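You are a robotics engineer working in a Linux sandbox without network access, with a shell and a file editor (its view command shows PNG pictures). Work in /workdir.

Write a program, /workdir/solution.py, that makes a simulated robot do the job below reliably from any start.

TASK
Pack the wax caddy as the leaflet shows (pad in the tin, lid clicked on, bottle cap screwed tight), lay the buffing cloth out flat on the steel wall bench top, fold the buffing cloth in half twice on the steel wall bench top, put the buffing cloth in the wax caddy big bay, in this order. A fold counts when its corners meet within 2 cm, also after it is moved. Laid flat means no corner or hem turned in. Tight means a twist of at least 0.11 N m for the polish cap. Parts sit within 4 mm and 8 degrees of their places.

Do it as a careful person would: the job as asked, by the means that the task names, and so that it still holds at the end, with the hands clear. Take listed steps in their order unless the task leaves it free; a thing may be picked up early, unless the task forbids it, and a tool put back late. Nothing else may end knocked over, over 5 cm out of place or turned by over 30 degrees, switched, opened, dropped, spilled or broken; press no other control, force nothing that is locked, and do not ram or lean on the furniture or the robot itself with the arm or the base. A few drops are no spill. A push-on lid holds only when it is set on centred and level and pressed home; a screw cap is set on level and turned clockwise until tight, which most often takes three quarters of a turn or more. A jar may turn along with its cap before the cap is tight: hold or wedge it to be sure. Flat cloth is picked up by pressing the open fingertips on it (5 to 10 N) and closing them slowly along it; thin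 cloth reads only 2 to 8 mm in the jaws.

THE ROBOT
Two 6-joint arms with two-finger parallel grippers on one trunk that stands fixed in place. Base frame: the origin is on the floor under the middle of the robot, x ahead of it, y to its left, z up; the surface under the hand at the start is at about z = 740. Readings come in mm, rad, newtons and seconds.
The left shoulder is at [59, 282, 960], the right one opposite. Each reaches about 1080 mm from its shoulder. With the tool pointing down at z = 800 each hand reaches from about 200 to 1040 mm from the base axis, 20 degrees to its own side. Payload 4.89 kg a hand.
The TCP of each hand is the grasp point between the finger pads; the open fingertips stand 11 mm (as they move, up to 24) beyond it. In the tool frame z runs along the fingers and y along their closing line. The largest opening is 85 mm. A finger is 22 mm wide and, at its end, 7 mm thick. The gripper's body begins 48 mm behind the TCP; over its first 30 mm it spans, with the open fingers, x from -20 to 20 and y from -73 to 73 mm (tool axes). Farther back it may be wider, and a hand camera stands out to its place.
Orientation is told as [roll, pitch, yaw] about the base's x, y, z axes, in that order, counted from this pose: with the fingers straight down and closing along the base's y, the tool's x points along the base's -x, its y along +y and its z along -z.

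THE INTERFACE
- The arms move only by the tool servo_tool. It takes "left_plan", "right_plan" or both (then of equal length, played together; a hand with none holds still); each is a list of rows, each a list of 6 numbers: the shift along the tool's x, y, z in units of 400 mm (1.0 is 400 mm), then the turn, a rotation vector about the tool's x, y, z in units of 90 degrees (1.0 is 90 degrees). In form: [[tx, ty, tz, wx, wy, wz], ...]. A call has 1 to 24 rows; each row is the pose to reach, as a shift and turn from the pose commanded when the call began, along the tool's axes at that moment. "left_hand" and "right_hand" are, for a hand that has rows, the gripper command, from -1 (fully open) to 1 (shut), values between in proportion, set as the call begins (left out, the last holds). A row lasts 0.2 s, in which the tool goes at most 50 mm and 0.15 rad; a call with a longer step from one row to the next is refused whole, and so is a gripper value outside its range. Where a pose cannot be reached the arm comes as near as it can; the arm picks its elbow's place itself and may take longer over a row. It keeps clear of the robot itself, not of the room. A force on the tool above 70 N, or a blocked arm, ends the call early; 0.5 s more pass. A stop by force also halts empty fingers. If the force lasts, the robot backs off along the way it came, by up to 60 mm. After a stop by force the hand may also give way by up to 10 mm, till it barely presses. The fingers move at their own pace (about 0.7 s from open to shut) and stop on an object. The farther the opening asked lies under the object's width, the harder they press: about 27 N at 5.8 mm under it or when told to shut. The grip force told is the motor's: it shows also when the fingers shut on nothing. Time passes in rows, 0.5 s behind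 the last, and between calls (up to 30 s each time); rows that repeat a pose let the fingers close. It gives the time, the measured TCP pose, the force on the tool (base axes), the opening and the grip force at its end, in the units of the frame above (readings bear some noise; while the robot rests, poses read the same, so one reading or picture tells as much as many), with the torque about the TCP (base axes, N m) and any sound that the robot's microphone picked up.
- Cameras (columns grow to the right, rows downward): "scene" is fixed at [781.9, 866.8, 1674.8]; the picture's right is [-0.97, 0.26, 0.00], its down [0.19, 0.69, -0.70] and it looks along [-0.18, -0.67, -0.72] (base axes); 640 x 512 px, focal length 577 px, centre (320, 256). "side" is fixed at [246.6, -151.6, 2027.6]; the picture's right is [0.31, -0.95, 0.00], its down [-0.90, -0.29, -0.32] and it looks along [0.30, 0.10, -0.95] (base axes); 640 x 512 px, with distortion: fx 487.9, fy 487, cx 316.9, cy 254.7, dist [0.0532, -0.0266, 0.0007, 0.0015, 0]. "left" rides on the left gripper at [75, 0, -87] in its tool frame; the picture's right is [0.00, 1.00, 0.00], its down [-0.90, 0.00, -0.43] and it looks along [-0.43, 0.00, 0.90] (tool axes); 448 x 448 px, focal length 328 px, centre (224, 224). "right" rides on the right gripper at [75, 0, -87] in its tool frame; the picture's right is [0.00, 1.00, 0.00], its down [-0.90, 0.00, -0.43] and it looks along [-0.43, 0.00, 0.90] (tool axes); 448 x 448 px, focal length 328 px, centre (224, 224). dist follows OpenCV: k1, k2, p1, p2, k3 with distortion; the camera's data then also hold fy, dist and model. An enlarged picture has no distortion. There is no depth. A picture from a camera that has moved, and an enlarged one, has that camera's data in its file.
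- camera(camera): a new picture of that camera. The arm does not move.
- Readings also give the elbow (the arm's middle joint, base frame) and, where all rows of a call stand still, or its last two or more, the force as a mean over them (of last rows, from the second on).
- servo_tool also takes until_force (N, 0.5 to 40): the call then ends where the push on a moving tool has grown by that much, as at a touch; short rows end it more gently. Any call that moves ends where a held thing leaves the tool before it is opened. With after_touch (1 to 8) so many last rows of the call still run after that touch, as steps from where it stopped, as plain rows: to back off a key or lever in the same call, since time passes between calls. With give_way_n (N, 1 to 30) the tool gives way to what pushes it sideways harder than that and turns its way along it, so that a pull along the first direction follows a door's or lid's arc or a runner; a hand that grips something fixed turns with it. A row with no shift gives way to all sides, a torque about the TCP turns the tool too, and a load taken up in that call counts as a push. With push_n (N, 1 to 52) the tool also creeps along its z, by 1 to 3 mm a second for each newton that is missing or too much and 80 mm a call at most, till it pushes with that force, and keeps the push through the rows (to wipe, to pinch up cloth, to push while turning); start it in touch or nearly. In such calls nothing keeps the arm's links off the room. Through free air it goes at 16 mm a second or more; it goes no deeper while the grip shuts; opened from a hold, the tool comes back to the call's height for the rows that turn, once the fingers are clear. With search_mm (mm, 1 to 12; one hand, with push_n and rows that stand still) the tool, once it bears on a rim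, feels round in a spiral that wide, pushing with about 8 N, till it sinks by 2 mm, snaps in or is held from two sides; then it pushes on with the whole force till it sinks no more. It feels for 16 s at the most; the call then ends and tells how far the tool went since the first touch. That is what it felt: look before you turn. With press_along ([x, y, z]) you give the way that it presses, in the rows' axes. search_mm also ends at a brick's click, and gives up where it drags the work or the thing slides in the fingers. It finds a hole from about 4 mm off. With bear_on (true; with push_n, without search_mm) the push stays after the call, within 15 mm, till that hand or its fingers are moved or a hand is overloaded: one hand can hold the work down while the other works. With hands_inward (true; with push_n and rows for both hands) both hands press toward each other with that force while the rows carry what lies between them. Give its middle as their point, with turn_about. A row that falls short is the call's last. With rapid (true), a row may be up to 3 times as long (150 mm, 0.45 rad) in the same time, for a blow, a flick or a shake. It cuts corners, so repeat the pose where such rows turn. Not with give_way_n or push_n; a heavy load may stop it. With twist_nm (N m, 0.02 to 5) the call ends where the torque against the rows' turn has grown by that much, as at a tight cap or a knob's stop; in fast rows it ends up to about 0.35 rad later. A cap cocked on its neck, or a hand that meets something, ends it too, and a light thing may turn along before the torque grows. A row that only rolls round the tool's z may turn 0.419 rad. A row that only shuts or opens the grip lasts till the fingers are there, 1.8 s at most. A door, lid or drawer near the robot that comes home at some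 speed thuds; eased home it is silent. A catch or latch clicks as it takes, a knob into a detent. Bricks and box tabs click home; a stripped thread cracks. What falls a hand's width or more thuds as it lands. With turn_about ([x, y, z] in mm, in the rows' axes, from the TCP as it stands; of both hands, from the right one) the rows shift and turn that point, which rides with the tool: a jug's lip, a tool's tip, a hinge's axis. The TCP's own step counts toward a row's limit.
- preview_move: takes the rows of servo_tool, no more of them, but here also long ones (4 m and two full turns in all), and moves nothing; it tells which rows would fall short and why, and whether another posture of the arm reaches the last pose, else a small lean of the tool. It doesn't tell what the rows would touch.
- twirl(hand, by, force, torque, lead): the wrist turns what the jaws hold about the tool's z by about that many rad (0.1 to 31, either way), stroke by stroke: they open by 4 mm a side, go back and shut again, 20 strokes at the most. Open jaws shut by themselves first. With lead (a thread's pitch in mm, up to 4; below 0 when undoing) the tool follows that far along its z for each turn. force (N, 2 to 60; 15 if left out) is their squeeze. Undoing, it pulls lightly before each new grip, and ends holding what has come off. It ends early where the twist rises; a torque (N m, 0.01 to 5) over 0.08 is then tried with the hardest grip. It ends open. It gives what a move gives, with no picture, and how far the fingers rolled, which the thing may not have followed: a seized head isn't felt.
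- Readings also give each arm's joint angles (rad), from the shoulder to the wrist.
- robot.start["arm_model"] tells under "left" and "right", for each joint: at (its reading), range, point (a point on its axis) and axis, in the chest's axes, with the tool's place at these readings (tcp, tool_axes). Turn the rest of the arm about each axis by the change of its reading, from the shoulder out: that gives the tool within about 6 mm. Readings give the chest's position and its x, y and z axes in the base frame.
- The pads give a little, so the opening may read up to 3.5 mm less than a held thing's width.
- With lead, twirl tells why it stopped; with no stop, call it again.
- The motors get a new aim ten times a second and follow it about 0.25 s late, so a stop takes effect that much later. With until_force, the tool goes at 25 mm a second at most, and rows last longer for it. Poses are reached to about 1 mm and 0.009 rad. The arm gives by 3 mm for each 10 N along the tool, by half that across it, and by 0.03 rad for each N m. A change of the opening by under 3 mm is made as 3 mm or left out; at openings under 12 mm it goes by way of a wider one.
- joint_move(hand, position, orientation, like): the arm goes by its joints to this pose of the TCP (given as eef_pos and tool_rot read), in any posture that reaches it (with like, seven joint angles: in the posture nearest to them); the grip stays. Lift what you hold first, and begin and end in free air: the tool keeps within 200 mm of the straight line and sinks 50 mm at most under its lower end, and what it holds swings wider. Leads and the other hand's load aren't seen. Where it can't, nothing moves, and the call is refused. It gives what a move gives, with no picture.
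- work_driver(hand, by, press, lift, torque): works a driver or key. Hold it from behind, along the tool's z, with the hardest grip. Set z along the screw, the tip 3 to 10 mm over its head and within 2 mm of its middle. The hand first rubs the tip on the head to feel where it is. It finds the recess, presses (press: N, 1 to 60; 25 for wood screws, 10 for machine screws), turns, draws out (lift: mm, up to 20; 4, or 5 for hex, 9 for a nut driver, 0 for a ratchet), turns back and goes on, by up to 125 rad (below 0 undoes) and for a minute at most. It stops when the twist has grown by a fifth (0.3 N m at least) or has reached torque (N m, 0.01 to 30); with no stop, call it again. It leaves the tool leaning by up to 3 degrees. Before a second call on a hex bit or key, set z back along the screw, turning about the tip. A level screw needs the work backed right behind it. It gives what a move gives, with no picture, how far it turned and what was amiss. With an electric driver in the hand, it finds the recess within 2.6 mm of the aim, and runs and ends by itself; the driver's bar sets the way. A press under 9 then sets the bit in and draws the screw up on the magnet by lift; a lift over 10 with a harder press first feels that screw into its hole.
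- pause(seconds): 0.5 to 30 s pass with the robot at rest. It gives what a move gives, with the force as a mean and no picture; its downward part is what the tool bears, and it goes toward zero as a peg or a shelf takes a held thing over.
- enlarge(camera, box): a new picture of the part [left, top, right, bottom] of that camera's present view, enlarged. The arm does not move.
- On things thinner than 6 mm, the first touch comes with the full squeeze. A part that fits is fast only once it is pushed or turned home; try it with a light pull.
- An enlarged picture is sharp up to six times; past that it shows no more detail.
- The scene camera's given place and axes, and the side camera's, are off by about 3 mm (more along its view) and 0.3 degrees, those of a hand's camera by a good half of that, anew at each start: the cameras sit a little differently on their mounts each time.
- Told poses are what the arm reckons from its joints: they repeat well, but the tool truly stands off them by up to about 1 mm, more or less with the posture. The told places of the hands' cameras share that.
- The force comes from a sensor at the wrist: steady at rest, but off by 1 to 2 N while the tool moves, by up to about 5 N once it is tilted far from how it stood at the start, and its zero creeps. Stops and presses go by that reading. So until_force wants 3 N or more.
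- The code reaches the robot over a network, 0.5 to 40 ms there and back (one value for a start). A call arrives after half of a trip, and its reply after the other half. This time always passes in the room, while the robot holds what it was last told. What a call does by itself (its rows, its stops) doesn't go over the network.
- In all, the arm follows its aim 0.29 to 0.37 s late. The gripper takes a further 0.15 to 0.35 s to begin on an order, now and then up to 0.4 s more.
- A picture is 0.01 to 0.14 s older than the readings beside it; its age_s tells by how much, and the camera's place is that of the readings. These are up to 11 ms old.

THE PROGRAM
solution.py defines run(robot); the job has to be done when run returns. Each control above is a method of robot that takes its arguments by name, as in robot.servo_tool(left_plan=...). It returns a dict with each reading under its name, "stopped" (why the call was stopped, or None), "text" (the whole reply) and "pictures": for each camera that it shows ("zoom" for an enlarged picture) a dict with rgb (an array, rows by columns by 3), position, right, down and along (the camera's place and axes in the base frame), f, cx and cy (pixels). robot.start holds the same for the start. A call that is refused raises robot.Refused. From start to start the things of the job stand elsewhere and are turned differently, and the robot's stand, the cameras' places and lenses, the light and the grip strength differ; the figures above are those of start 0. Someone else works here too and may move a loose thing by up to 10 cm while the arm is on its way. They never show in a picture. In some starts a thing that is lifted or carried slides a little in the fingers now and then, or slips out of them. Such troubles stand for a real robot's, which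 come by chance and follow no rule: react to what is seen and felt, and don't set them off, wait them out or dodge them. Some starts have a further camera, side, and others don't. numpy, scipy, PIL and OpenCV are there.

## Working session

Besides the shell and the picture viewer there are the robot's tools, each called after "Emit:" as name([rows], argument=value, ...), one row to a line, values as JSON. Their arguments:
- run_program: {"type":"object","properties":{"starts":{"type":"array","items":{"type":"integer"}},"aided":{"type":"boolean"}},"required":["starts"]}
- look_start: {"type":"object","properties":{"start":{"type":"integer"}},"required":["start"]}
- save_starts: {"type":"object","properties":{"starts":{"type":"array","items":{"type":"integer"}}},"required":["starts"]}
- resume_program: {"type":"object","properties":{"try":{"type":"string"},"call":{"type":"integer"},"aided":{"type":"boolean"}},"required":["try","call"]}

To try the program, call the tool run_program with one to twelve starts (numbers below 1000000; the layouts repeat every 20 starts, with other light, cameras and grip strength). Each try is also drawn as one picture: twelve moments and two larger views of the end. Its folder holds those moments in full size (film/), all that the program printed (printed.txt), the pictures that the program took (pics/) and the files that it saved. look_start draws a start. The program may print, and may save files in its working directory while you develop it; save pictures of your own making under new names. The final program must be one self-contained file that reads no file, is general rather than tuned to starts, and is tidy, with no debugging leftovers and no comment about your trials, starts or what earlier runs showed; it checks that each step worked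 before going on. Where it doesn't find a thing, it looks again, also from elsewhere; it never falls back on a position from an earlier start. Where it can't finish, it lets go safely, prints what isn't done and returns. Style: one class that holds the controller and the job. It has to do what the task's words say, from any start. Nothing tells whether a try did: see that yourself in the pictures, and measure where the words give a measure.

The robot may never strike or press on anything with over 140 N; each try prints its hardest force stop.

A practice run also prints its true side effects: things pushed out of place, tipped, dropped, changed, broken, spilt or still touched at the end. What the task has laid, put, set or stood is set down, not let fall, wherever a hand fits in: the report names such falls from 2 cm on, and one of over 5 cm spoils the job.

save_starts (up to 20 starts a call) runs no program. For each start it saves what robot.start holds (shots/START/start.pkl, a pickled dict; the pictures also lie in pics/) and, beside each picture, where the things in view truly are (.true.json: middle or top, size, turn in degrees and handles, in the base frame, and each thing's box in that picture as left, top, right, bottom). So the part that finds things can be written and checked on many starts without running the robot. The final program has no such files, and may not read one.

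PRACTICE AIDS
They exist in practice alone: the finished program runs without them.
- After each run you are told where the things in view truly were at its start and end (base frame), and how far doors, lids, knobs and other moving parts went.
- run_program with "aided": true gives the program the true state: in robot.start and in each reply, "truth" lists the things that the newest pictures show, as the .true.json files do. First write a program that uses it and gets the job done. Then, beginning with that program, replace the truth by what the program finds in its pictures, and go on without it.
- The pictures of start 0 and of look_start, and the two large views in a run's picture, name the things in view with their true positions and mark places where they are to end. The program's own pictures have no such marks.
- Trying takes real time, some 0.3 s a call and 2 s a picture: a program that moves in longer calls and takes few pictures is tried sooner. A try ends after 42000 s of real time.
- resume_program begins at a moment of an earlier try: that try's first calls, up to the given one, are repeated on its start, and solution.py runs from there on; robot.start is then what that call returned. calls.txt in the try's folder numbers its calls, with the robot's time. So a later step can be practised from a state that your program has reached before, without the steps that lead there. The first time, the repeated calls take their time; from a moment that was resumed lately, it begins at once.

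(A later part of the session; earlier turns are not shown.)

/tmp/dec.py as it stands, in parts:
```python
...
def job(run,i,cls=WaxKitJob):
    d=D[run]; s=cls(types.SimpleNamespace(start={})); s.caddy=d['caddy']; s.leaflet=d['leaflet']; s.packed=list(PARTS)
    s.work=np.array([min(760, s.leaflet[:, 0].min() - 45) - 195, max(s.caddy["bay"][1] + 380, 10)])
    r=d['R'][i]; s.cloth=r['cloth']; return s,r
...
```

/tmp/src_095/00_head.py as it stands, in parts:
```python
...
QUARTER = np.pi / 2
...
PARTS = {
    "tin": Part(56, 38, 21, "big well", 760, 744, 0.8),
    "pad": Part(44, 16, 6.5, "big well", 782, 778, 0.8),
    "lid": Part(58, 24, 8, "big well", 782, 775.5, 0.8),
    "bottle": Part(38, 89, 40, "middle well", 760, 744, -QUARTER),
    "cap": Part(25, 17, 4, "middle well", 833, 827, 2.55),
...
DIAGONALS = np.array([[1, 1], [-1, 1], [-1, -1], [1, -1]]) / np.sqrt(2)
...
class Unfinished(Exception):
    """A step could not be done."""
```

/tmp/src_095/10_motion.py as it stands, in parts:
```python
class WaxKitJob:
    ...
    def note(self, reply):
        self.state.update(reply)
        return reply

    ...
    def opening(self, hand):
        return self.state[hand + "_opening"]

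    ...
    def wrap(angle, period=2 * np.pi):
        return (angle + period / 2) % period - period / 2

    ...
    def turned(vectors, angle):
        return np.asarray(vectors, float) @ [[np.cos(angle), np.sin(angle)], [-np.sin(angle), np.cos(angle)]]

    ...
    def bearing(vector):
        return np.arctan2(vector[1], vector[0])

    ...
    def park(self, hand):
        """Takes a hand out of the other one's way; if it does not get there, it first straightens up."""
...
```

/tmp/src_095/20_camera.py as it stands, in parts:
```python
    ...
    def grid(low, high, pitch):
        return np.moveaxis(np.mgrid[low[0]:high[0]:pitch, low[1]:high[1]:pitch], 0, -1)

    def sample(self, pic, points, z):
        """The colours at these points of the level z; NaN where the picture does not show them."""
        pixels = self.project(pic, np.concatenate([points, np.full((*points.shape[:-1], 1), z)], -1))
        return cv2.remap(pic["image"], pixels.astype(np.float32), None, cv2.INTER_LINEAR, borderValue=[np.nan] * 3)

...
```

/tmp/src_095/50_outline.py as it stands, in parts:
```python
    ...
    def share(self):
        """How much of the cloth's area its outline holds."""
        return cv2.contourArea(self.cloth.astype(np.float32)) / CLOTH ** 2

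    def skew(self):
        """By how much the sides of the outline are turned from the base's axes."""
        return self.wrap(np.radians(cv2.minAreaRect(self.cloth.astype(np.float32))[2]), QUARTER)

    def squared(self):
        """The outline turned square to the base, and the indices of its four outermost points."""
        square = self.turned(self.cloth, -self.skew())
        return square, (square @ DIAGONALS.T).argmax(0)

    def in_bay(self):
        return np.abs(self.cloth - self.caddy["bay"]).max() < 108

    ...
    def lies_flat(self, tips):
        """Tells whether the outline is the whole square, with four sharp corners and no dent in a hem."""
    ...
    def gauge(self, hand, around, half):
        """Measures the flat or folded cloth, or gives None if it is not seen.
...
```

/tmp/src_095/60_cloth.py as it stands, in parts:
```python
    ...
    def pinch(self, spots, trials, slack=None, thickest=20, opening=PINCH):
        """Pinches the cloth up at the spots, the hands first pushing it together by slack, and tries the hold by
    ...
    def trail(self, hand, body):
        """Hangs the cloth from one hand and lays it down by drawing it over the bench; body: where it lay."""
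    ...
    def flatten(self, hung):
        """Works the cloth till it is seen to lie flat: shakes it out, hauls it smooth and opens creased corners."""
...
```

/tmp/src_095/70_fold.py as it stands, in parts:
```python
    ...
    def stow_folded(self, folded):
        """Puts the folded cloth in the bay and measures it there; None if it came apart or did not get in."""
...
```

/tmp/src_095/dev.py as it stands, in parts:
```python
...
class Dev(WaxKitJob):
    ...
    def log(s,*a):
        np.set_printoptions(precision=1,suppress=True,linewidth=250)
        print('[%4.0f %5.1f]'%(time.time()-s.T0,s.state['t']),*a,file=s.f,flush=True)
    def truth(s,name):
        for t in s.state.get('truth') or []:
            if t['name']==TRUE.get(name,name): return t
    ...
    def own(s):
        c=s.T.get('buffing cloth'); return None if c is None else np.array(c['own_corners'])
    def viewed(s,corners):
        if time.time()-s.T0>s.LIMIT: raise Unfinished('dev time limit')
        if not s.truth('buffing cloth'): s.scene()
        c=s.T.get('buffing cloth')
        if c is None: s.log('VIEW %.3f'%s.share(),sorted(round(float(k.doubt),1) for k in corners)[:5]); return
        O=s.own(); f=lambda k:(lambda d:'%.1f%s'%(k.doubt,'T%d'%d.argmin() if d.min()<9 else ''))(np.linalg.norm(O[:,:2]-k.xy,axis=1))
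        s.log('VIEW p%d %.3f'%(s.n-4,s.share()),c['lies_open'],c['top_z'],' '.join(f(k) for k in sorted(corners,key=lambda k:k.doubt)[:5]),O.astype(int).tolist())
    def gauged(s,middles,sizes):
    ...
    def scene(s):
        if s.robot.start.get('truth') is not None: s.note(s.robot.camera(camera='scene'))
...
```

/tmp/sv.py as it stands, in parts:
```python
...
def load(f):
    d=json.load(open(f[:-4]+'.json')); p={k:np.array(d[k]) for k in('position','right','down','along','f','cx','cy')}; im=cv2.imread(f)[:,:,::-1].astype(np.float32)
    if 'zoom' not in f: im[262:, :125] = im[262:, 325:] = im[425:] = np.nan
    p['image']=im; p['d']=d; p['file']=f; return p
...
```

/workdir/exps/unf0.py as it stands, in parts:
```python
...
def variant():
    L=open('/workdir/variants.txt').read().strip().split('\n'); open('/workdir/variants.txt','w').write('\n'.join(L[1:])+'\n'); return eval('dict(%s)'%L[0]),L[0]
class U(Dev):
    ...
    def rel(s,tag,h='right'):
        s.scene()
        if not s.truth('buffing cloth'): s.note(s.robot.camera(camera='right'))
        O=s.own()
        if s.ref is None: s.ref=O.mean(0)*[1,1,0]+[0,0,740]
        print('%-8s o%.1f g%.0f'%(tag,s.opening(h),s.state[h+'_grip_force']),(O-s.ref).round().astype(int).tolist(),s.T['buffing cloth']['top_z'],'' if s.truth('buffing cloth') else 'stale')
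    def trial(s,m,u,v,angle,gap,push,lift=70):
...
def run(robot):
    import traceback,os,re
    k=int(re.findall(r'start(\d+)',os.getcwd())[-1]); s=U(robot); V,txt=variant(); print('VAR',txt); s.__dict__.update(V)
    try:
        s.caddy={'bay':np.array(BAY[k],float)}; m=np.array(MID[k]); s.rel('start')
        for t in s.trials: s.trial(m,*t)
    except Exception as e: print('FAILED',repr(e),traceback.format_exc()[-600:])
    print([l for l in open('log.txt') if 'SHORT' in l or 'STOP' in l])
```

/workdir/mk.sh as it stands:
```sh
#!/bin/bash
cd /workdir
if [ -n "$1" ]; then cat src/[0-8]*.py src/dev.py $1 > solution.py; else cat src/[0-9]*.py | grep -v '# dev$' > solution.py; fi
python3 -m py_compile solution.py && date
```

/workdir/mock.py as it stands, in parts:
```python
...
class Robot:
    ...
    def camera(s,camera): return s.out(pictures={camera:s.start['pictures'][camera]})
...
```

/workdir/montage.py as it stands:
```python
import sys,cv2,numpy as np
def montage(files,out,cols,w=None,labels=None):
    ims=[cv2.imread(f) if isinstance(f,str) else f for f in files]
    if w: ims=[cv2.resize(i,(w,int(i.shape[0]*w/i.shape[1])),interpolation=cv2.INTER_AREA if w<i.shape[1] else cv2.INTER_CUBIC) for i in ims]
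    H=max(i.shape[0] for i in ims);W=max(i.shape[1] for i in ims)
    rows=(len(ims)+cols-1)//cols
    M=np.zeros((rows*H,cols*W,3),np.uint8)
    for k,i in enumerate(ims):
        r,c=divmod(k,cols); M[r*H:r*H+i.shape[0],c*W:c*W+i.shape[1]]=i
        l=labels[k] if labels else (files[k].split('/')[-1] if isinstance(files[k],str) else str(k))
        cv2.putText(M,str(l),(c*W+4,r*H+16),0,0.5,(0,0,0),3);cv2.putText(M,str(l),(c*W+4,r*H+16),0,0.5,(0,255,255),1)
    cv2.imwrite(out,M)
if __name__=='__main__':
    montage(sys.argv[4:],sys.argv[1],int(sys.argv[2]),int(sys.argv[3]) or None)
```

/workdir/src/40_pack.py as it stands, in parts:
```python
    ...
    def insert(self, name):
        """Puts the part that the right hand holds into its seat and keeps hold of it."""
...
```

Emit:
resume_program(try="071_start197", call=462, aided=true)

```text
start 197: the program ran to its end; ended at 726 s after 12 calls; force stops 0; side effects: none; picture: runs/100_start197/film.png
truly, at the start (base frame, mm): paste wax tin middle [315.0, 226.0, 759.0], turned -13.0 degrees; polish bottle middle [381.0, 89.0, 784.0], turned -30.0 degrees; detail brush middle [553.0, -55.0, 778.0], turned 151.0 degrees; applicator pad middle [484.0, 33.0, 748.0], turned 39.0 degrees; wax tin lid middle [482.0, 159.0, 752.0], turned 117.0 degrees; polish cap middle [477.0, 271.0, 748.0], turned -117.0 degrees; buffing cloth middle [750.0, 304.0, 754.0], its own corners [[784.0, 355.0, 741.0], [851.0, 304.0, 755.0], [657.0, 223.0, 741.0], [699.0, 378.0, 741.0]], 31% lying open; steel wall bench top top [580.0, -45.0, 740.0], turned -90.0 degrees; wax caddy big bay top [591.0, -380.0, 744.0], turned -90.0 degrees; wax caddy middle [630.0, -380.0, 755.0], turned -90.0 degrees; leaflet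 middle [859.0, 15.0, 873.0], turned -95.0 degrees
truly, at the end (base frame, mm): paste wax tin middle [741.0, -314.0, 763.0], turned 140.0 degrees; polish bottle middle [743.0, -390.0, 788.0], turned -52.0 degrees; wax tin lid middle [741.0, -314.0, 786.0], turned -107.0 degrees; polish cap middle [743.0, -390.0, 831.0], turned -84.0 degrees; buffing cloth middle [539.0, 51.0, 745.0], its own corners [[606.0, 120.0, 741.0], [587.0, 100.0, 747.0], [604.0, 119.0, 755.0], [599.0, 120.0, 744.0]], 25% lying open; steel wall bench top top [580.0, -45.0, 740.0], turned -90.0 degrees; wax caddy big bay top [593.0, -380.0, 744.0], turned -90.0 degrees; leaflet middle [859.0, 15.0, 873.0], turned -95.0 degrees; wing nut middle [510.0, 770.0, 750.0], turned -90.0 degrees; tall head nut middle [510.0, 830.0, 754.0], turned -90.0 degrees; air cleaner lid middle [590.0, 800.0, 746.0], turned -90.0 degrees
VAR trials=[(38,38,.785,36,2.5)]
start    o85.2 g0 [[4, 0, 1], [-5, 2, 10], [4, -2, 11], [-4, 0, 2]] 760.0 
TRIAL 38 38 0.785 36 2.5
  shut o1.9, at 25 o1.9
  up     o1.9 g38 [[-1, -6, 1], [-49, -46, 48], [-2, -6, 12], [-9, -4, 2]] 825.0 
  down   o42.0 g0 [[6, -2, 1], [-13, -22, 7], [4, -2, 15], [-1, -2, 4]] 762.0 
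[]
```

```bash
cd /workdir && python3 - <<'E'
import pickle,numpy as np
D=pickle.load(open('/tmp/ds.pkl','rb'))
d=D['071_start197']; print({k:v.round(1).tolist() for k,v in d['caddy'].items()}, d['leaflet'].round(1).tolist())
E
cat > exps/unf1.py <<'E'
import pickle
def variant():
    L=open('/workdir/variants.txt').read().strip().split('\n'); open('/workdir/variants.txt','w').write('\n'.join(L[1:])+'\n'); return eval('dict(%s)'%L[0]),L[0]
class U(Dev):
    grab=(26,26,.785); stowed=0; rounds=0; shots=0
    def rel(s,tag,h='right'):
        s.scene()
        if not s.truth('buffing cloth'): s.note(s.robot.camera(camera='right'))
        c=s.T['buffing cloth']
        print('%-8s o%.1f'%(tag,s.opening(h)),s.own().round().astype(int).tolist(),c['top_z'],c['lies_open'],'' if s.truth('buffing cloth') else 'stale')
    def move(s,hand,*poses,**o):
        r=super().move(hand,*poses,**o)
        if s.shots and o.get('hold')==3: s.rel('hang',hand)
        return r
    def unfold(s):
        square,tips=s.squared(); i=int(s.in_bay()); corner=s.cloth[tips[i]]; way=s.turned(DIAGONALS[i],s.skew())
        ex,ey=s.turned(way,-QUARTER/2),s.turned(way,QUARTER/2); u,v,angle=s.grab
        xy=corner-u*ex-v*ey; yaw=s.wrap(s.bearing(ex)+angle-QUARTER,np.pi); s.park('left')
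        ok=s.pinch({'right':(xy,yaw)},(25,60),thickest=3.35); s.rel('pinched')
        if ok: s.trail('right',-way); s.rel('trailed')
        return ok
    def viewed(s,corners):
        super().viewed(corners); s.rounds-=1
        if s.rounds<0: raise Unfinished('rounds')
def run(robot):
    import traceback,os,re
    k=int(re.findall(r'start(\d+)',os.getcwd())[-1]); s=U(robot); V,txt=variant(); print('VAR',txt); s.__dict__.update(V)
    try:
        d=pickle.load(open('/tmp/ds.pkl','rb'))['071_start%d'%k]; s.caddy=d['caddy']; s.leaflet=d['leaflet']; s.packed=list(PARTS)
        s.work=np.array([min(760, s.leaflet[:, 0].min() - 45) - 195, max(s.caddy["bay"][1] + 380, 10)])
        s.rel('start'); f=s.gauge('right',np.array(s.T['buffing cloth']['centre'][:2]),140)
        if s.stowed: s.stow_folded(f); s.rel('stowed')
        h=s.unfold(); s.cloth=s.cloth-s.cloth.mean(0)+s.work; s.flatten(h); print('FLAT')
    except Exception as e: print('FAILED',repr(e),traceback.format_exc()[-300:] if not isinstance(e,Unfinished) else '')
    print(*[l[:200] for l in open('log.txt') if 'SHORT' in l or 'STOP' in l or 'VIEW' in l],sep='')
E
cat > variants.txt <<'E'
grab=(26,26,.785),shots=1,rounds=1
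grab=(32,14,0),shots=1,rounds=1
E
./mk.sh exps/unf1.py
```

```text
{'big well': [741.0, -311.0], 'middle well': [741.0, -388.5], 'small well': [741.0, -453.0], 'bay': [592.0, -378.0]} [[745.7, -181.3], [789.7, 236.4]]
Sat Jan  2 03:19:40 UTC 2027
```

Emit:
resume_program(try="071_start197", call=462, aided=true)

```text
start 197: the program ran to its end; ended at 801 s after 61 calls; force stops 0; side effects: none; picture: runs/101_start197/film.png
truly, at the start (base frame, mm): paste wax tin middle [315.0, 226.0, 759.0], turned -13.0 degrees; polish bottle middle [381.0, 89.0, 784.0], turned -30.0 degrees; detail brush middle [553.0, -55.0, 778.0], turned 151.0 degrees; applicator pad middle [484.0, 33.0, 748.0], turned 39.0 degrees; wax tin lid middle [482.0, 159.0, 752.0], turned 117.0 degrees; polish cap middle [477.0, 271.0, 748.0], turned -117.0 degrees; buffing cloth middle [750.0, 304.0, 754.0], its own corners [[784.0, 355.0, 741.0], [851.0, 304.0, 755.0], [657.0, 223.0, 741.0], [699.0, 378.0, 741.0]], 31% lying open; steel wall bench top top [580.0, -45.0, 740.0], turned -90.0 degrees; wax caddy big bay top [591.0, -380.0, 744.0], turned -90.0 degrees; wax caddy middle [630.0, -380.0, 755.0], turned -90.0 degrees; leaflet middle [859.0, 15.0, 873.0], turned -95.0 degrees
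truly, at the end (base frame, mm): paste wax tin middle [741.0, -314.0, 763.0], turned 140.0 degrees; polish bottle middle [743.0, -390.0, 788.0], turned -52.0 degrees; detail brush middle [742.0, -457.0, 782.0], turned 149.0 degrees; wax tin lid middle [741.0, -314.0, 786.0], turned -107.0 degrees; polish cap middle [743.0, -390.0, 831.0], turned -84.0 degrees; buffing cloth middle [668.0, 8.0, 747.0], its own corners [[492.0, 0.0, 741.0], [712.0, 170.0, 741.0], [748.0, 32.0, 741.0], [700.0, -162.0, 749.0]], 64% lying open; steel wall bench top top [580.0, -45.0, 740.0], turned -90.0 degrees; wax caddy big bay top [593.0, -380.0, 744.0], turned -90.0 degrees; leaflet middle [859.0, 15.0, 873.0], turned -95.0 degrees; wax caddy middle [632.0, -380.0, 755.0], turned -90.0 degrees
VAR grab=(26,26,.785),shots=1,rounds=1
start    o85.2 [[604, 121, 741], [595, 123, 750], [604, 120, 751], [596, 122, 742]] 760.0 0.26 
pinched  o2.4 [[609, 122, 741], [583, 108, 794], [610, 124, 754], [603, 124, 745]] 820.0 0.24 
hang     o2.4 [[344, -139, 913], [322, -164, 1136], [368, -134, 925], [305, -170, 780]] 1160.0 0.15 
trailed  o42.4 [[600, 178, 741], [669, 189, 742], [657, 137, 741], [456, -31, 743]] 794.0 0.39 
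The cloth lies 39% open.
The cloth was laid down from two holds 355 mm apart.
FAILED Unfinished('rounds') 
[  89 755.8] VIEW p3 0.388 0.39 794.0 0.8T1 1.3T3 2.7 5.4 [[600, 178, 741], [669, 189, 742], [657, 137, 741], [456, -31, 743]]
[ 213 800.9] VIEW p8 0.643 0.64 765.0 1.5T0 5.2 5.8 7.8 [[492, 0, 741], [712, 170, 741], [748, 32, 741], [700, -162, 749]]
```

Emit:
resume_program(try="071_start197", call=462, aided=true)

```text
start 197: the program ran to its end; ended at 797 s after 61 calls; force stops 0; side effects: none; picture: runs/102_start197/film.png
truly, at the start (base frame, mm): paste wax tin middle [315.0, 226.0, 759.0], turned -13.0 degrees; polish bottle middle [381.0, 89.0, 784.0], turned -30.0 degrees; detail brush middle [553.0, -55.0, 778.0], turned 151.0 degrees; applicator pad middle [484.0, 33.0, 748.0], turned 39.0 degrees; wax tin lid middle [482.0, 159.0, 752.0], turned 117.0 degrees; polish cap middle [477.0, 271.0, 748.0], turned -117.0 degrees; buffing cloth middle [750.0, 304.0, 754.0], its own corners [[784.0, 355.0, 741.0], [851.0, 304.0, 755.0], [657.0, 223.0, 741.0], [699.0, 378.0, 741.0]], 31% lying open; steel wall bench top top [580.0, -45.0, 740.0], turned -90.0 degrees; wax caddy big bay top [591.0, -380.0, 744.0], turned -90.0 degrees; wax caddy middle [630.0, -380.0, 755.0], turned -90.0 degrees; leaflet middle [859.0, 15.0, 873.0], turned -95.0 degrees
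truly, at the end (base frame, mm): paste wax tin middle [741.0, -314.0, 763.0], turned 140.0 degrees; polish bottle middle [743.0, -390.0, 788.0], turned -52.0 degrees; detail brush middle [742.0, -457.0, 782.0], turned 149.0 degrees; wax tin lid middle [741.0, -314.0, 786.0], turned -107.0 degrees; polish cap middle [743.0, -390.0, 831.0], turned -84.0 degrees; buffing cloth middle [347.0, 15.0, 748.0], its own corners [[426.0, 14.0, 741.0], [320.0, 222.0, 745.0], [453.0, 24.0, 741.0], [333.0, -193.0, 741.0]], 51% lying open; steel wall bench top top [580.0, -45.0, 740.0], turned -90.0 degrees; wax caddy big bay top [593.0, -380.0, 744.0], turned -90.0 degrees; wax caddy middle [632.0, -380.0, 755.0], turned -90.0 degrees
VAR grab=(32,14,0),shots=1,rounds=1
start    o85.2 [[604, 121, 741], [595, 123, 750], [604, 120, 751], [596, 122, 742]] 760.0 0.26 
pinched  o1.9 [[625, 112, 741], [586, 121, 803], [623, 114, 753], [619, 116, 742]] 813.0 0.25 
hang     o1.9 [[359, -161, 900], [334, -161, 1149], [314, -154, 927], [322, -213, 778]] 1159.0 0.15 
trailed  o42.0 [[649, 111, 741], [670, 189, 742], [626, 102, 744], [419, 22, 747]] 785.0 0.39 
The cloth lies 38% open.
The cloth was laid down from two holds 346 mm apart.
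FAILED Unfinished('rounds') 
[  79 753.0] VIEW p3 0.383 0.39 785.0 1.4T1 3.2T3 5.2 5.7 7.7 [[649, 111, 741], [670, 189, 742], [626, 102, 744], [419, 22, 747]]
[ 186 797.2] VIEW p8 0.495 0.51 780.0 1.2T3 1.5T2 1.6T1 5.8 6.4 [[426, 14, 741], [320, 222, 745], [453, 24, 741], [333, -193, 741]]
```

```bash
cd /workdir && ./mk.sh >/dev/null && cat > /tmp/ears.py <<'E'
import sys; sys.path.insert(0,'/tmp')
from dec import *
T=[]
for st in sys.argv[1:]:
    run=[k for k in D if k.endswith('start'+st)][0]
    for i in range(len(D[run]['R'])):
        s,r=job(run,i)
        if s.share()<.885: continue
        tips=list(s.tips(r['h'])); square,ix=s.squared(); ends=square[ix].astype(np.float32)
        dent=max(cv2.pointPolygonTest(ends,tuple(xy),True) for xy in square[::4]); side=np.linalg.norm(ends-np.roll(ends,1,0),axis=1).min()
        hs=[]
        for way in DIAGONALS:
            depth=(square@way).max()-square@way; hs.append(r['h'][depth<5].mean())
        print(st,i,'%.3f side %.0f dent %.0f'%(s.share(),side,dent),['%.0f%s'%(t.flaw,'B'*int(t.blunt)) for t in tips],np.array(hs).round(),'FLAT' if s.lies_flat(tips) else '','skew %.0f'%np.degrees(s.skew()))
        if s.share()>.945 and not s.lies_flat(tips):
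            w=max(tips,key=lambda t:t.flaw); pts=s.grid(w.xy-50,w.xy+50,.5)[:200,:200]
            ims=[np.nan_to_num(s.sample(load(f'runs/{run}/pics/{n:03d}_zoom.png'),pts,741)).astype(np.uint8)[::-1,::-1,::-1].copy() for n in r['ids'][1:]]
            T.append((np.vstack([np.hstack(ims[:2]),np.hstack(ims[2:])]),f'{st}/{i}'))
montage([t[0] for t in T[:15]],'m1.png',5,380,[t[1] for t in T[:15]])
E
python3 /tmp/ears.py 215 219 223 187
```

```text
215 24 0.922 side 259 dent 8 ['43B', '4', '5', '6'] [7. 1. 0. 1.]  skew 0
215 25 0.900 side 269 dent 5 ['31', '7', '6', '7'] [11.  2.  1.  1.]  skew 1
215 26 0.899 side 264 dent 6 ['29', '7', '5', '7'] [8. 2. 1. 1.]  skew 2
215 27 0.913 side 272 dent 2 ['23', '8', '6', '6'] [10.  1. -0.  0.]  skew 3
215 28 0.956 side 284 dent 2 ['22', '8', '8', '7'] [11.  1.  1.  2.]  skew 4
215 29 0.897 side 267 dent 20 ['28', '7', '5', '7'] [10.  2.  0.  1.]  skew 3
215 31 0.958 side 281 dent 1 ['5', '28', '5', '12'] [ 1. 13.  1.  0.]  skew -3
215 32 0.932 side 275 dent 4 ['5', '28', '6', '13'] [ 0. 11.  1.  1.]  skew -2
215 33 0.925 side 269 dent 7 ['5', '29', '6', '11'] [ 0. 10.  1. -0.]  skew -1
215 34 0.919 side 266 dent 13 ['7', '32', '6', '12'] [ 1. 11.  1.  1.]  skew -2
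215 35 0.923 side 257 dent 7 ['17', '27', '6', '13'] [ 0. 12.  1.  2.]  skew -1
215 36 0.940 side 275 dent 3 ['5', '28', '7', '8'] [ 1. 13.  3.  2.]  skew 1
215 37 0.970 side 285 dent 2 ['3', '24', '6', '4'] [-0. 11.  2. -0.] FLAT skew -1
215 38 0.930 side 274 dent 4 ['4', '26', '6', '4'] [ 0. 11.  2.  0.]  skew -0
215 39 0.924 side 269 dent 6 ['5', '27', '6', '3'] [ 0. 10.  2. -0.]  skew 1
215 40 0.927 side 270 dent 6 ['5', '28', '7', '5'] [ 1. 10.  2.  1.]  skew 2
215 41 0.929 side 274 dent 4 ['5', '24', '8', '4'] [ 1. 10.  3.  0.]  skew 2
215 42 0.962 side 286 dent 2 ['5', '30', '6', '4'] [ 0. 15.  1. -0.]  skew -1
215 44 0.964 side 284 dent 2 ['4', '30', '4', '6'] [ 1. 12.  1.  1.]  skew 0
215 45 0.931 side 275 dent 4 ['3', '26', '6', '7'] [ 0. 10.  1.  2.]  skew 1
219 3 0.935 side 279 dent 2 ['5', '2', '11', '32'] [ 1. -1.  3. 10.]  skew 44
219 5 0.979 side 288 dent 2 ['13', '4', '4', '9'] [6. 1. 0. 4.] FLAT skew 4
219 40 0.906 side 249 dent 1 ['6', '24', '5', '35B'] [1. 9. 1. 6.]  skew -3
219 42 0.931 side 276 dent 3 ['8', '27', '10', '6'] [ 1. 10.  2. -1.]  skew -1
219 43 0.932 side 268 dent 3 ['7', '18', '11', '9'] [ 1.  8.  3. -1.]  skew -3
219 44 0.958 side 287 dent 1 ['8', '19', '12', '4'] [ 2.  8.  4. -1.]  skew -2
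219 45 0.903 side 263 dent 6 ['5', '30', '9', '5'] [ 0.  8.  2. -0.]  skew 0
219 46 0.955 side 283 dent 1 ['4', '21', '10', '3'] [ 0.  9.  4. -1.]  skew -2
219 47 0.966 side 287 dent 1 ['5', '22', '10', '2'] [ 1. 10.  4. -1.] FLAT skew -2
219 48 0.925 side 272 dent 6 ['4', '24', '11', '-0'] [-0.  8.  4. -2.]  skew -2
219 49 0.963 side 285 dent 2 ['4', '20', '6', '3'] [-0.  9.  2.  0.]  skew -5
219 50 0.911 side 265 dent 17 ['4', '29', '11', '2'] [-0.  8.  5. -1.]  skew -1
219 51 0.958 side 285 dent 5 ['4', '20', '10', '2'] [ 0.  9.  4. -0.]  skew -1
219 52 0.893 side 249 dent 15 ['7', '30', '11', '2'] [-0.  8.  5. -1.]  skew 2
219 53 0.951 side 282 dent 5 ['3', '22', '10', '4'] [-0.  9.  3. -1.]  skew 1
223 29 0.928 side 272 dent 4 ['5', '32B', '38B', '4'] [-1. 10. 13.  1.]  skew 0
223 30 0.954 side 275 dent 4 ['3', '28B', '31B', '4'] [-1. 10. 12.  1.]  skew -0
223 35 0.959 side 280 dent 2 ['5', '25B', '21', '6'] [-1. 10. 11.  1.]  skew -0
223 37 0.960 side 283 dent 4 ['4', '19', '3', '6'] [-1.  9.  0.  0.]  skew -11
223 39 0.931 side 271 dent 4 ['3', '14', '7', '7'] [-2.  5.  2. -0.]  skew -20
223 40 0.973 side 289 dent 5 ['3', '16', '8', '5'] [-1.  6.  3.  1.] FLAT skew -16
223 51 0.932 side 262 dent 17 ['38', '13', '10B', '4'] [7. 6. 1. 1.]  skew -15
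223 52 0.951 side 277 dent 7 ['26', '12', '19B', '3'] [8. 5. 6. 1.]  skew -15
223 53 0.907 side 270 dent 12 ['31', '14', '13B', '2'] [ 8.  5.  3. -0.]  skew -20
223 54 0.951 side 280 dent 9 ['20', '12', '12B', '3'] [8. 5. 2. 0.]  skew -20
223 55 0.895 side 253 dent 14 ['42', '15', '15B', '6'] [15.  5.  4.  1.]  skew -22
187 4 0.954 side 271 dent 8 ['3', '17', '17', '10'] [-0.  6.  4.  5.]  skew 7
187 6 0.945 side 271 dent 3 ['10', '14', '13', '8'] [-1.  5.  3.  3.]  skew 10
187 7 0.921 side 255 dent 13 ['9', '22', '17', '9'] [-1.  4.  4.  4.]  skew 9
187 8 0.970 side 281 dent 1 ['6', '14', '9', '8'] [-2.  4.  3.  3.] FLAT skew 6
187 27 0.920 side 258 dent 10 ['2', '8', '4', '47B'] [-1.  3.  1.  8.]  skew -3
187 28 0.915 side 270 dent 5 ['2', '8', '5', '30'] [-2.  3.  2.  9.]  skew -2
187 29 0.917 side 269 dent 6 ['4', '9', '6', '28'] [-0.  4.  2.  8.]  skew 0
187 30 0.918 side 271 dent 6 ['3', '8', '7', '27'] [-1.  4.  3.  8.]  skew 1
187 31 0.903 side 269 dent 9 ['13', '4', '30', '11'] [ 6. -1.  8.  1.]  skew -1
187 32 0.962 side 284 dent 7 ['9', '1', '18', '10'] [ 4. -1.  7.  1.]  skew 0
187 33 0.969 side 288 dent 4 ['10', '4', '18', '8'] [5. 1. 8. 2.] FLAT skew 0
```

View /workdir/m1.png

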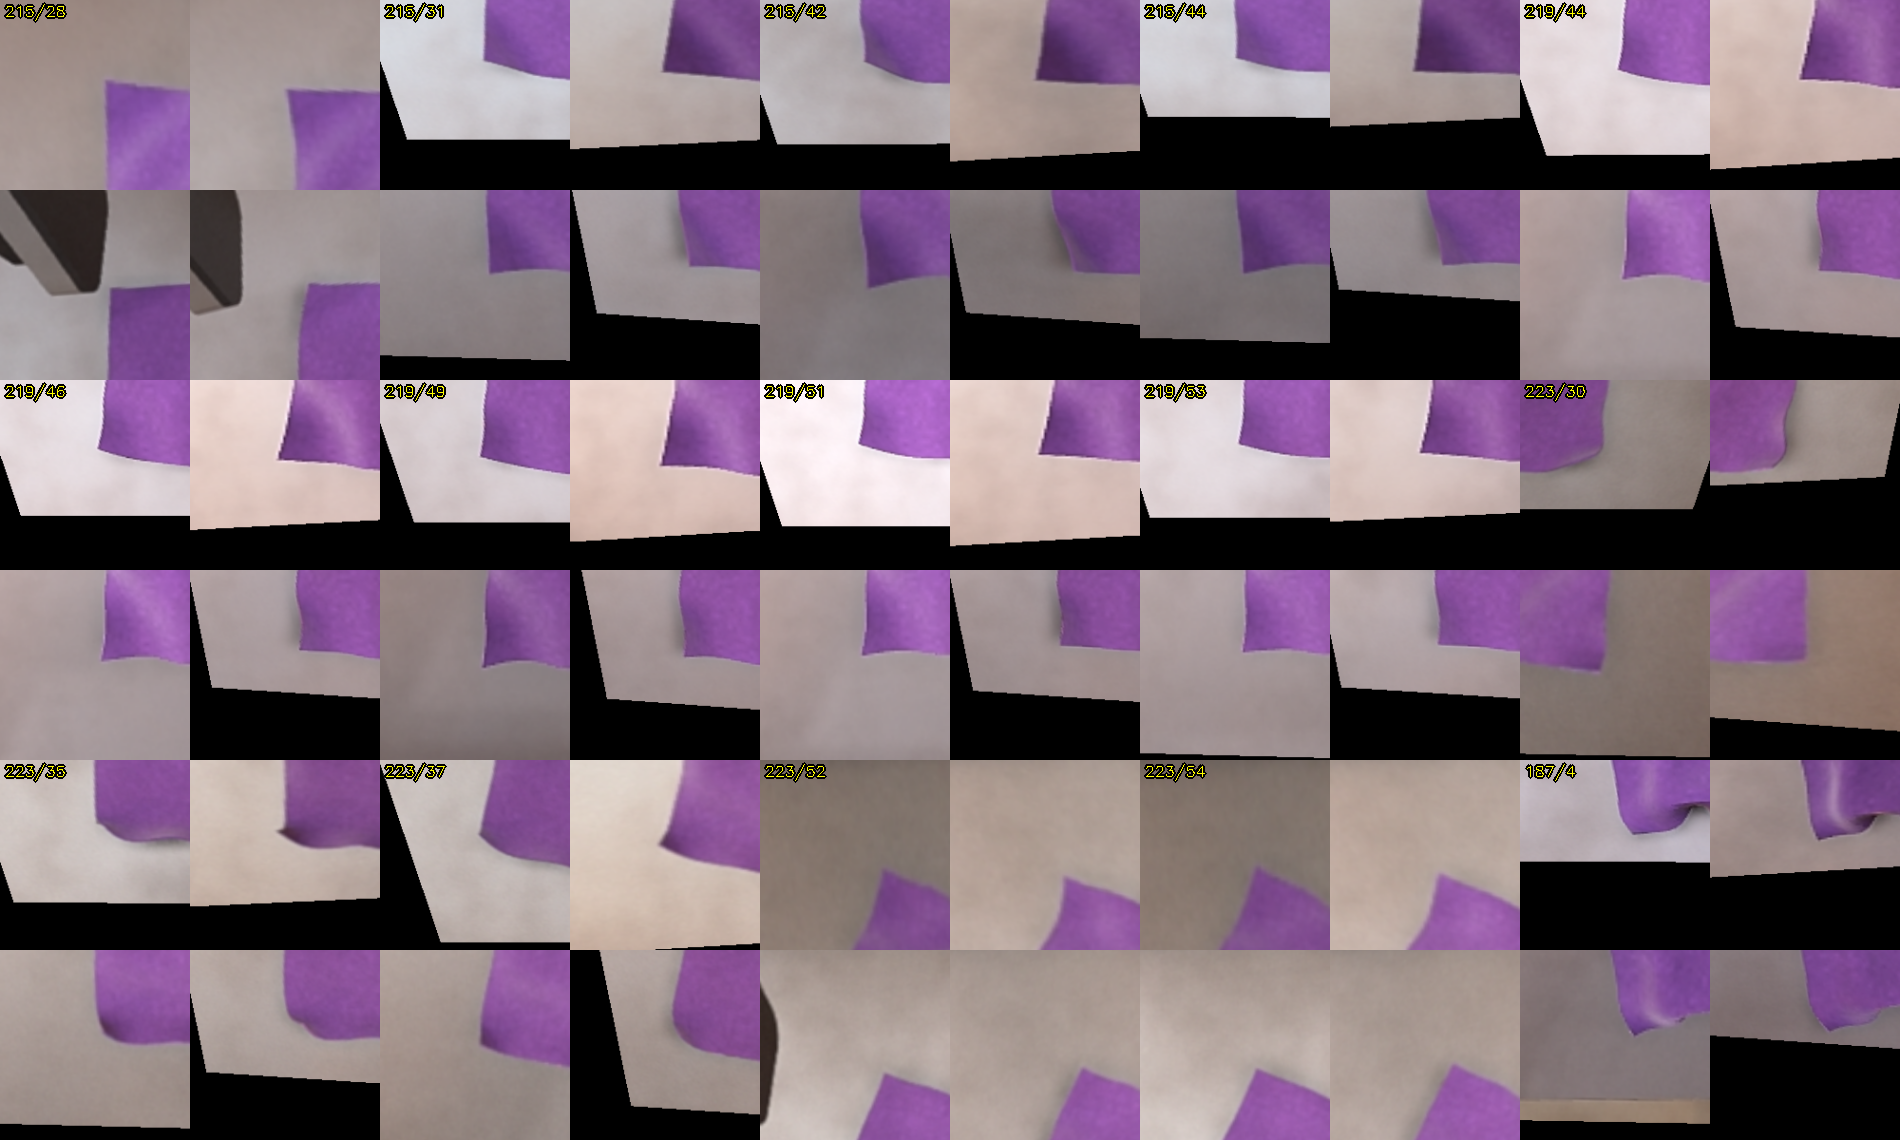

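```bash
cd /workdir && python3 - <<'E'
import glob,re
rows=[]
for f in sorted(glob.glob('runs/05[167]_start*/log.txt')+glob.glob('runs/04[46]_start*/log.txt')+glob.glob('runs/069_start*/log.txt')):
    L=open(f).read().split('\n')
    for i,l in enumerate(L):
        if 'HOIST' in l:
            d=float(l.split()[-1]); T=[]; res=None; tr=False
            for m in L[i+1:i+25]:
                if ' trial ' in m: T.append(re.search(r' o([\d.]+) g([\d.]+)',m).groups())
                if 'trailed' in m: tr=True
                if 'VIEW' in m:
                    q=re.search(r'VIEW p\d+ ([\d.]+)',m); res=q and q[1]
                    O=re.search(r'(\[\[.*\]\])',m)
                    import numpy as np
                    O=np.array(eval(O[1])) if O else None
                    ext=None if O is None else int(np.linalg.norm(O-O[:,None],axis=2).max()); break
            if T: rows.append((float(T[-1][0]),float(T[-1][1]),d,tr,res,ext,f[5:17]))
for r in sorted(rows): print(*r,end=' | ')
E
```

```text
1.6 44.9 0.4 True 0.364 366 044_start66/ | 1.9 38.8 3.6 True 0.264 171 057_start112 | 2.0 3.1 1.0 True 0.409 371 044_start73/ | 2.0 7.7 2.5 True 0.243 178 057_start132 | 2.0 8.3 0.6 True None 236 046_start87/ | 2.0 25.0 0.9 True 0.329 202 044_start64/ | 2.1 29.4 3.7 True 0.236 121 051_start92/ | 2.1 29.8 3.7 True 0.282 203 051_start92/ | 2.1 41.7 1.1 True 0.340 198 044_start74/ | 2.2 5.8 0.6 True 0.342 237 044_start68/ | 2.2 39.1 0.8 True 0.403 214 044_start70/ | 2.3 16.5 0.9 True 0.321 306 051_start99/ | 2.3 23.7 0.5 True 0.328 291 057_start108 | 2.3 28.3 0.4 True 0.393 323 056_start108 | 2.3 29.1 0.3 True 0.310 302 056_start109 | 2.3 29.1 0.5 True 0.310 287 044_start67/ | 2.3 30.2 0.7 True 0.295 217 046_start79/ | 2.3 39.9 0.3 True 0.355 301 056_start110 | 2.3 40.7 0.6 True 0.354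 310 056_start111 | 2.4 7.4 1.0 True 0.304 299 057_start132 | 2.4 8.7 4.0 True 0.266 181 051_start92/ | 2.4 15.9 0.6 True 0.345 288 056_start100 | 2.4 19.1 0.3 True 0.362 287 051_start90/ | 2.4 19.8 0.7 True 0.334 309 056_start104 | 2.4 20.1 1.2 True 0.309 318 057_start116 | 2.4 20.9 0.1 True 0.565 392 044_start69/ | 2.4 21.9 0.4 True 0.308 277 051_start95/ | 2.4 22.0 4.9 True 0.228 239 051_start98/ | 2.4 23.6 5.4 True 0.223 256 057_start118 | 2.4 25.6 0.3 True 0.296 259 056_start102 | 2.4 26.3 0.1 True 0.326 303 057_start117 | 2.4 27.0 1.2 True 0.346 353 057_start138 | 2.4 28.8 0.7 True 0.327 322 051_start88/ | 2.4 29.6 2.6 True 0.193 179 046_start87/ | 2.4 30.0 0.6 True 0.316 257 046_start87/ | 2.4 33.7 0.4 True 0.503 353 044_start75/ | 2.4 36.2 0.5 True 0.344 327 056_start106 | 2.4 36.6 0.1 True 0.322 314 046_start77/ | 2.4 36.9 0.6 True 0.351 309 046_start80/ | 2.4 38.8 0.5 True 0.275 173 057_start112 | 2.4 39.7 1.3 True 0.322 314 046_start76/ | 2.4 40.9 0.5 True 0.279 223 046_start86/ | 2.5 25.5 1.2 True 0.363 282 046_start85/ | 2.5 29.6 0.4 True 0.344 280 057_start115 | 2.5 43.9 0.7 True 0.392 322 051_start93/ | 2.6 7.3 0.3 True 0.289 282 046_start83/ | 2.6 7.4 0.2 True 0.359 307 051_start89/ | 2.6 8.4 0.6 True 0.342 320 057_start114 | 2.7 9.6 2.1 True 0.203 236 046_start87/ | 2.7 11.0 0.7 True 0.335 324 057_start119 | 2.7 11.2 0.3 True 0.333 329 056_start107 | 2.8 4.7 0.9 True 0.259 301 051_start91/ | 2.8 5.1 0.8 True 0.352 339 057_start132 | 2.8 6.4 5.0 True 0.273 300 057_start138 | 2.8 6.8 1.0 True 0.303 321 051_start96/ | 2.8 10.1 0.5 True 0.321 320 051_start94/ | 2.8 12.3 1.0 True 0.446 201 044_start65/ | 2.9 2.7 5.0 True 0.269 199 046_start78/ | 2.9 3.6 0.4 True 0.274 288 056_start103 | 2.9 6.4 0.4 True 0.320 243 046_start78/ | 2.9 6.4 0.5 True 0.497 374 057_start118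 | 2.9 8.0 0.4 True 0.326 302 046_start81/ | 2.9 8.2 0.4 True 0.323 282 056_start101 | 2.9 8.8 0.5 True 0.283 216 046_start82/ | 2.9 10.2 0.5 True 0.347 306 057_start106 | 2.9 11.0 3.9 True 0.218 128 057_start112 | 2.9 12.0 0.1 True 0.316 287 051_start97/ | 2.9 12.5 1.0 True 0.330 298 056_start105 | 2.9 12.7 0.8 True 0.322 273 057_start113 | 2.9 14.0 0.8 True 0.334 294 046_start84/ | 2.9 22.2 1.2 True 0.466 378 044_start68/ | 3.2 17.7 1.5 True None 181 046_start86/ | 3.2 21.4 1.0 True 0.323 278 057_start132 | 3.2 38.9 1.8 True 0.237 150 057_start112 | 3.2 38.9 4.6 True 0.292 155 057_start112 | 3.3 4.7 1.2 True 0.263 141 051_start92/ | 3.6 31.9 3.6 True 0.404 195 044_start72/ | 3.6 41.1 0.6 True 0.184 181 046_start86/ | 3.9 10.9 2.9 False 0.270 181 051_start92/ | 4.4 19.3 3.9 True 0.606 337 044_start72/ | 9.6 32.5 1.5 False 0.306 151 057_start112 | 
```

```bash
cd /workdir && ls && wc -l src/* solution.py && cat mk.sh && cat src/00_head.py
```

```text
__pycache__
chain.py
cv1.py
ear.py
exp.py
exps
fl.py
lay.py
lg.py
lr.py
m1.png
m2.png
m3.png
mk.sh
mock.py
mock2.py
mock3.py
mock4.py
mock5.py
montage.py
off.py
pics
rel.sh
runs
sf.py
shots
show_truth.py
solution.py
src
st.py
st2.py
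start0
t_corner.py
t_fit.py
t_fit2.py
t_flat.py
t_flat2.py
t_survey.py
tf.py
tools.py
v
variants.txt
vg.py
vh.py
vs.py
    73 src/00_head.py
   202 src/10_motion.py
    82 src/20_camera.py
   195 src/30_scene.py
   360 src/40_pack.py
   170 src/50_outline.py
   337 src/60_cloth.py
   185 src/70_fold.py
    27 src/90_main.py
    84 src/dev.py
  1581 solution.py
  3296 total
#!/bin/bash
cd /workdir
if [ -n "$1" ]; then cat src/[0-8]*.py src/dev.py $1 > solution.py; else cat src/[0-9]*.py | grep -v '# dev$' > solution.py; fi
python3 -m py_compile solution.py && date
from collections import namedtuple

import cv2
import numpy as np
from scipy import ndimage
from scipy.optimize import least_squares
from scipy.signal import find_peaks
from scipy.spatial.transform import Rotation

HANDS = ("left", "right")
OTHER = {"left": "right", "right": "left"}
SIDE = {"left": 1, "right": -1}
ARM_BASE = {"left": np.array([60.0, 420.0]), "right": np.array([60.0, -420.0])}
PARKED = {"left": (400.0, 540.0), "right": (400.0, -390.0)}
SHOULDER = 960.0
REACH = 800.0
DOWN = np.diag([-1.0, 1.0, -1.0])
LENS = np.array([75.0, 0.0, -87.0])
TABLE = 740.0
QUARTER = np.pi / 2

# bite: how high over its foot the fingertips take a part. well, mouth, seat: where it goes,
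# the height at which its foot enters and the height at which it rests. yaw: of the hand there.
Part = namedtuple("Part", "width height bite well mouth seat yaw")
PARTS = {
    "tin": Part(56, 38, 21, "big well", 760, 744, 0.8),
    "pad": Part(44, 16, 6.5, "big well", 782, 778, 0.8),
    "lid": Part(58, 24, 8, "big well", 782, 775.5, 0.8),
    "bottle": Part(38, 89, 40, "middle well", 760, 744, -QUARTER),
    "cap": Part(25, 17, 4, "middle well", 833, 827, 2.55),
    "brush": Part(27, 76, 32, "small well", 760, 744, -QUARTER),
}
# What a thing shows from above: a circle's radius, the colour in it, and its depth under the top.
CIRCLES = {
    "tin": (26, "yellow", 0), "pad": (21.7, "orange", 0), "filled tin": (26, "orange", 0), "lid": (28.5, "dark", 0),
    "bottle": (18.6, "white", 19), "cap": (12.3, "green", 0), "brush": (12.7, "dark", 6),
    "big well": (29, "bluish", 0), "middle well": (20.2, "bluish", 0), "small well": (14.2, "bluish", 0),
}
# What a tall part shows when it lies on its side: a band's colour and ends, and the part's radius along its axis.
Side = namedtuple("Side", "colour band stations radii")
SIDES = {
    "tin": Side("amber", (-16, 9), (-20, 10, 11, 20), (28, 28, 26, 26)),
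    "bottle": Side("green", (-27, 19), (-46, 20, 34, 45), (19, 19, 9, 9)),
    "brush": Side("orange", (-39, 5), (-39, 14, 32, 39), (13.5, 13.5, 12.5, 8)),
}
# Places in the caddy, from its middle, along its long side and to the left of that.
CADDY = {"big well": (110, 67), "middle well": (110, -10.5), "small well": (110, -75), "bay": (-39, 0)}

EDGE = 401.0  # from the middle of the bay to the near edge of the bench

CLOTH = 297.0
DIAGONALS = np.array([[1, 1], [-1, 1], [-1, -1], [1, -1]]) / np.sqrt(2)
PINCH = 36.0
# The jaws read less than the first with one ply of cloth in them, and more than the second with four.
TWO_PLIES = (2.15, 3.35)
# How far a hand leans when it lays a hem down, and when it runs a finger under one.
STEEP, SLANT = 0.87, 0.8
INSET = 19.0  # from the open corner to the left fingertips that lay the hem down in the second fold
ROUNDS = 50  # how often the cloth is looked at and worked before laying it flat is given up
STAGGERS = (18, 18, 20, 20, 20)  # how far apart the folded corners may lie, for each attempt at folding
# A point of the cloth's outline. legs: the ways along the outline from it, anticlockwise and clockwise.
Corner = namedtuple("Corner", "xy legs inward index doubt")
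# One of the four tips of the nearly flat cloth. xy: where it belongs. flaw: how far it falls short or stands up.
Tip = namedtuple("Tip", "xy blunt flaw")
# The flat or folded cloth: the middles of its left, near, right and far side, its size and its corners' stagger.
Square = namedtuple("Square", "middles size stagger")
# Where a hand can pinch the outline. onward: the way along it toward the other hand.
Hold = namedtuple("Hold", "xy onward doubt at_corner")


class Unfinished(Exception):
    """A step could not be done."""
```

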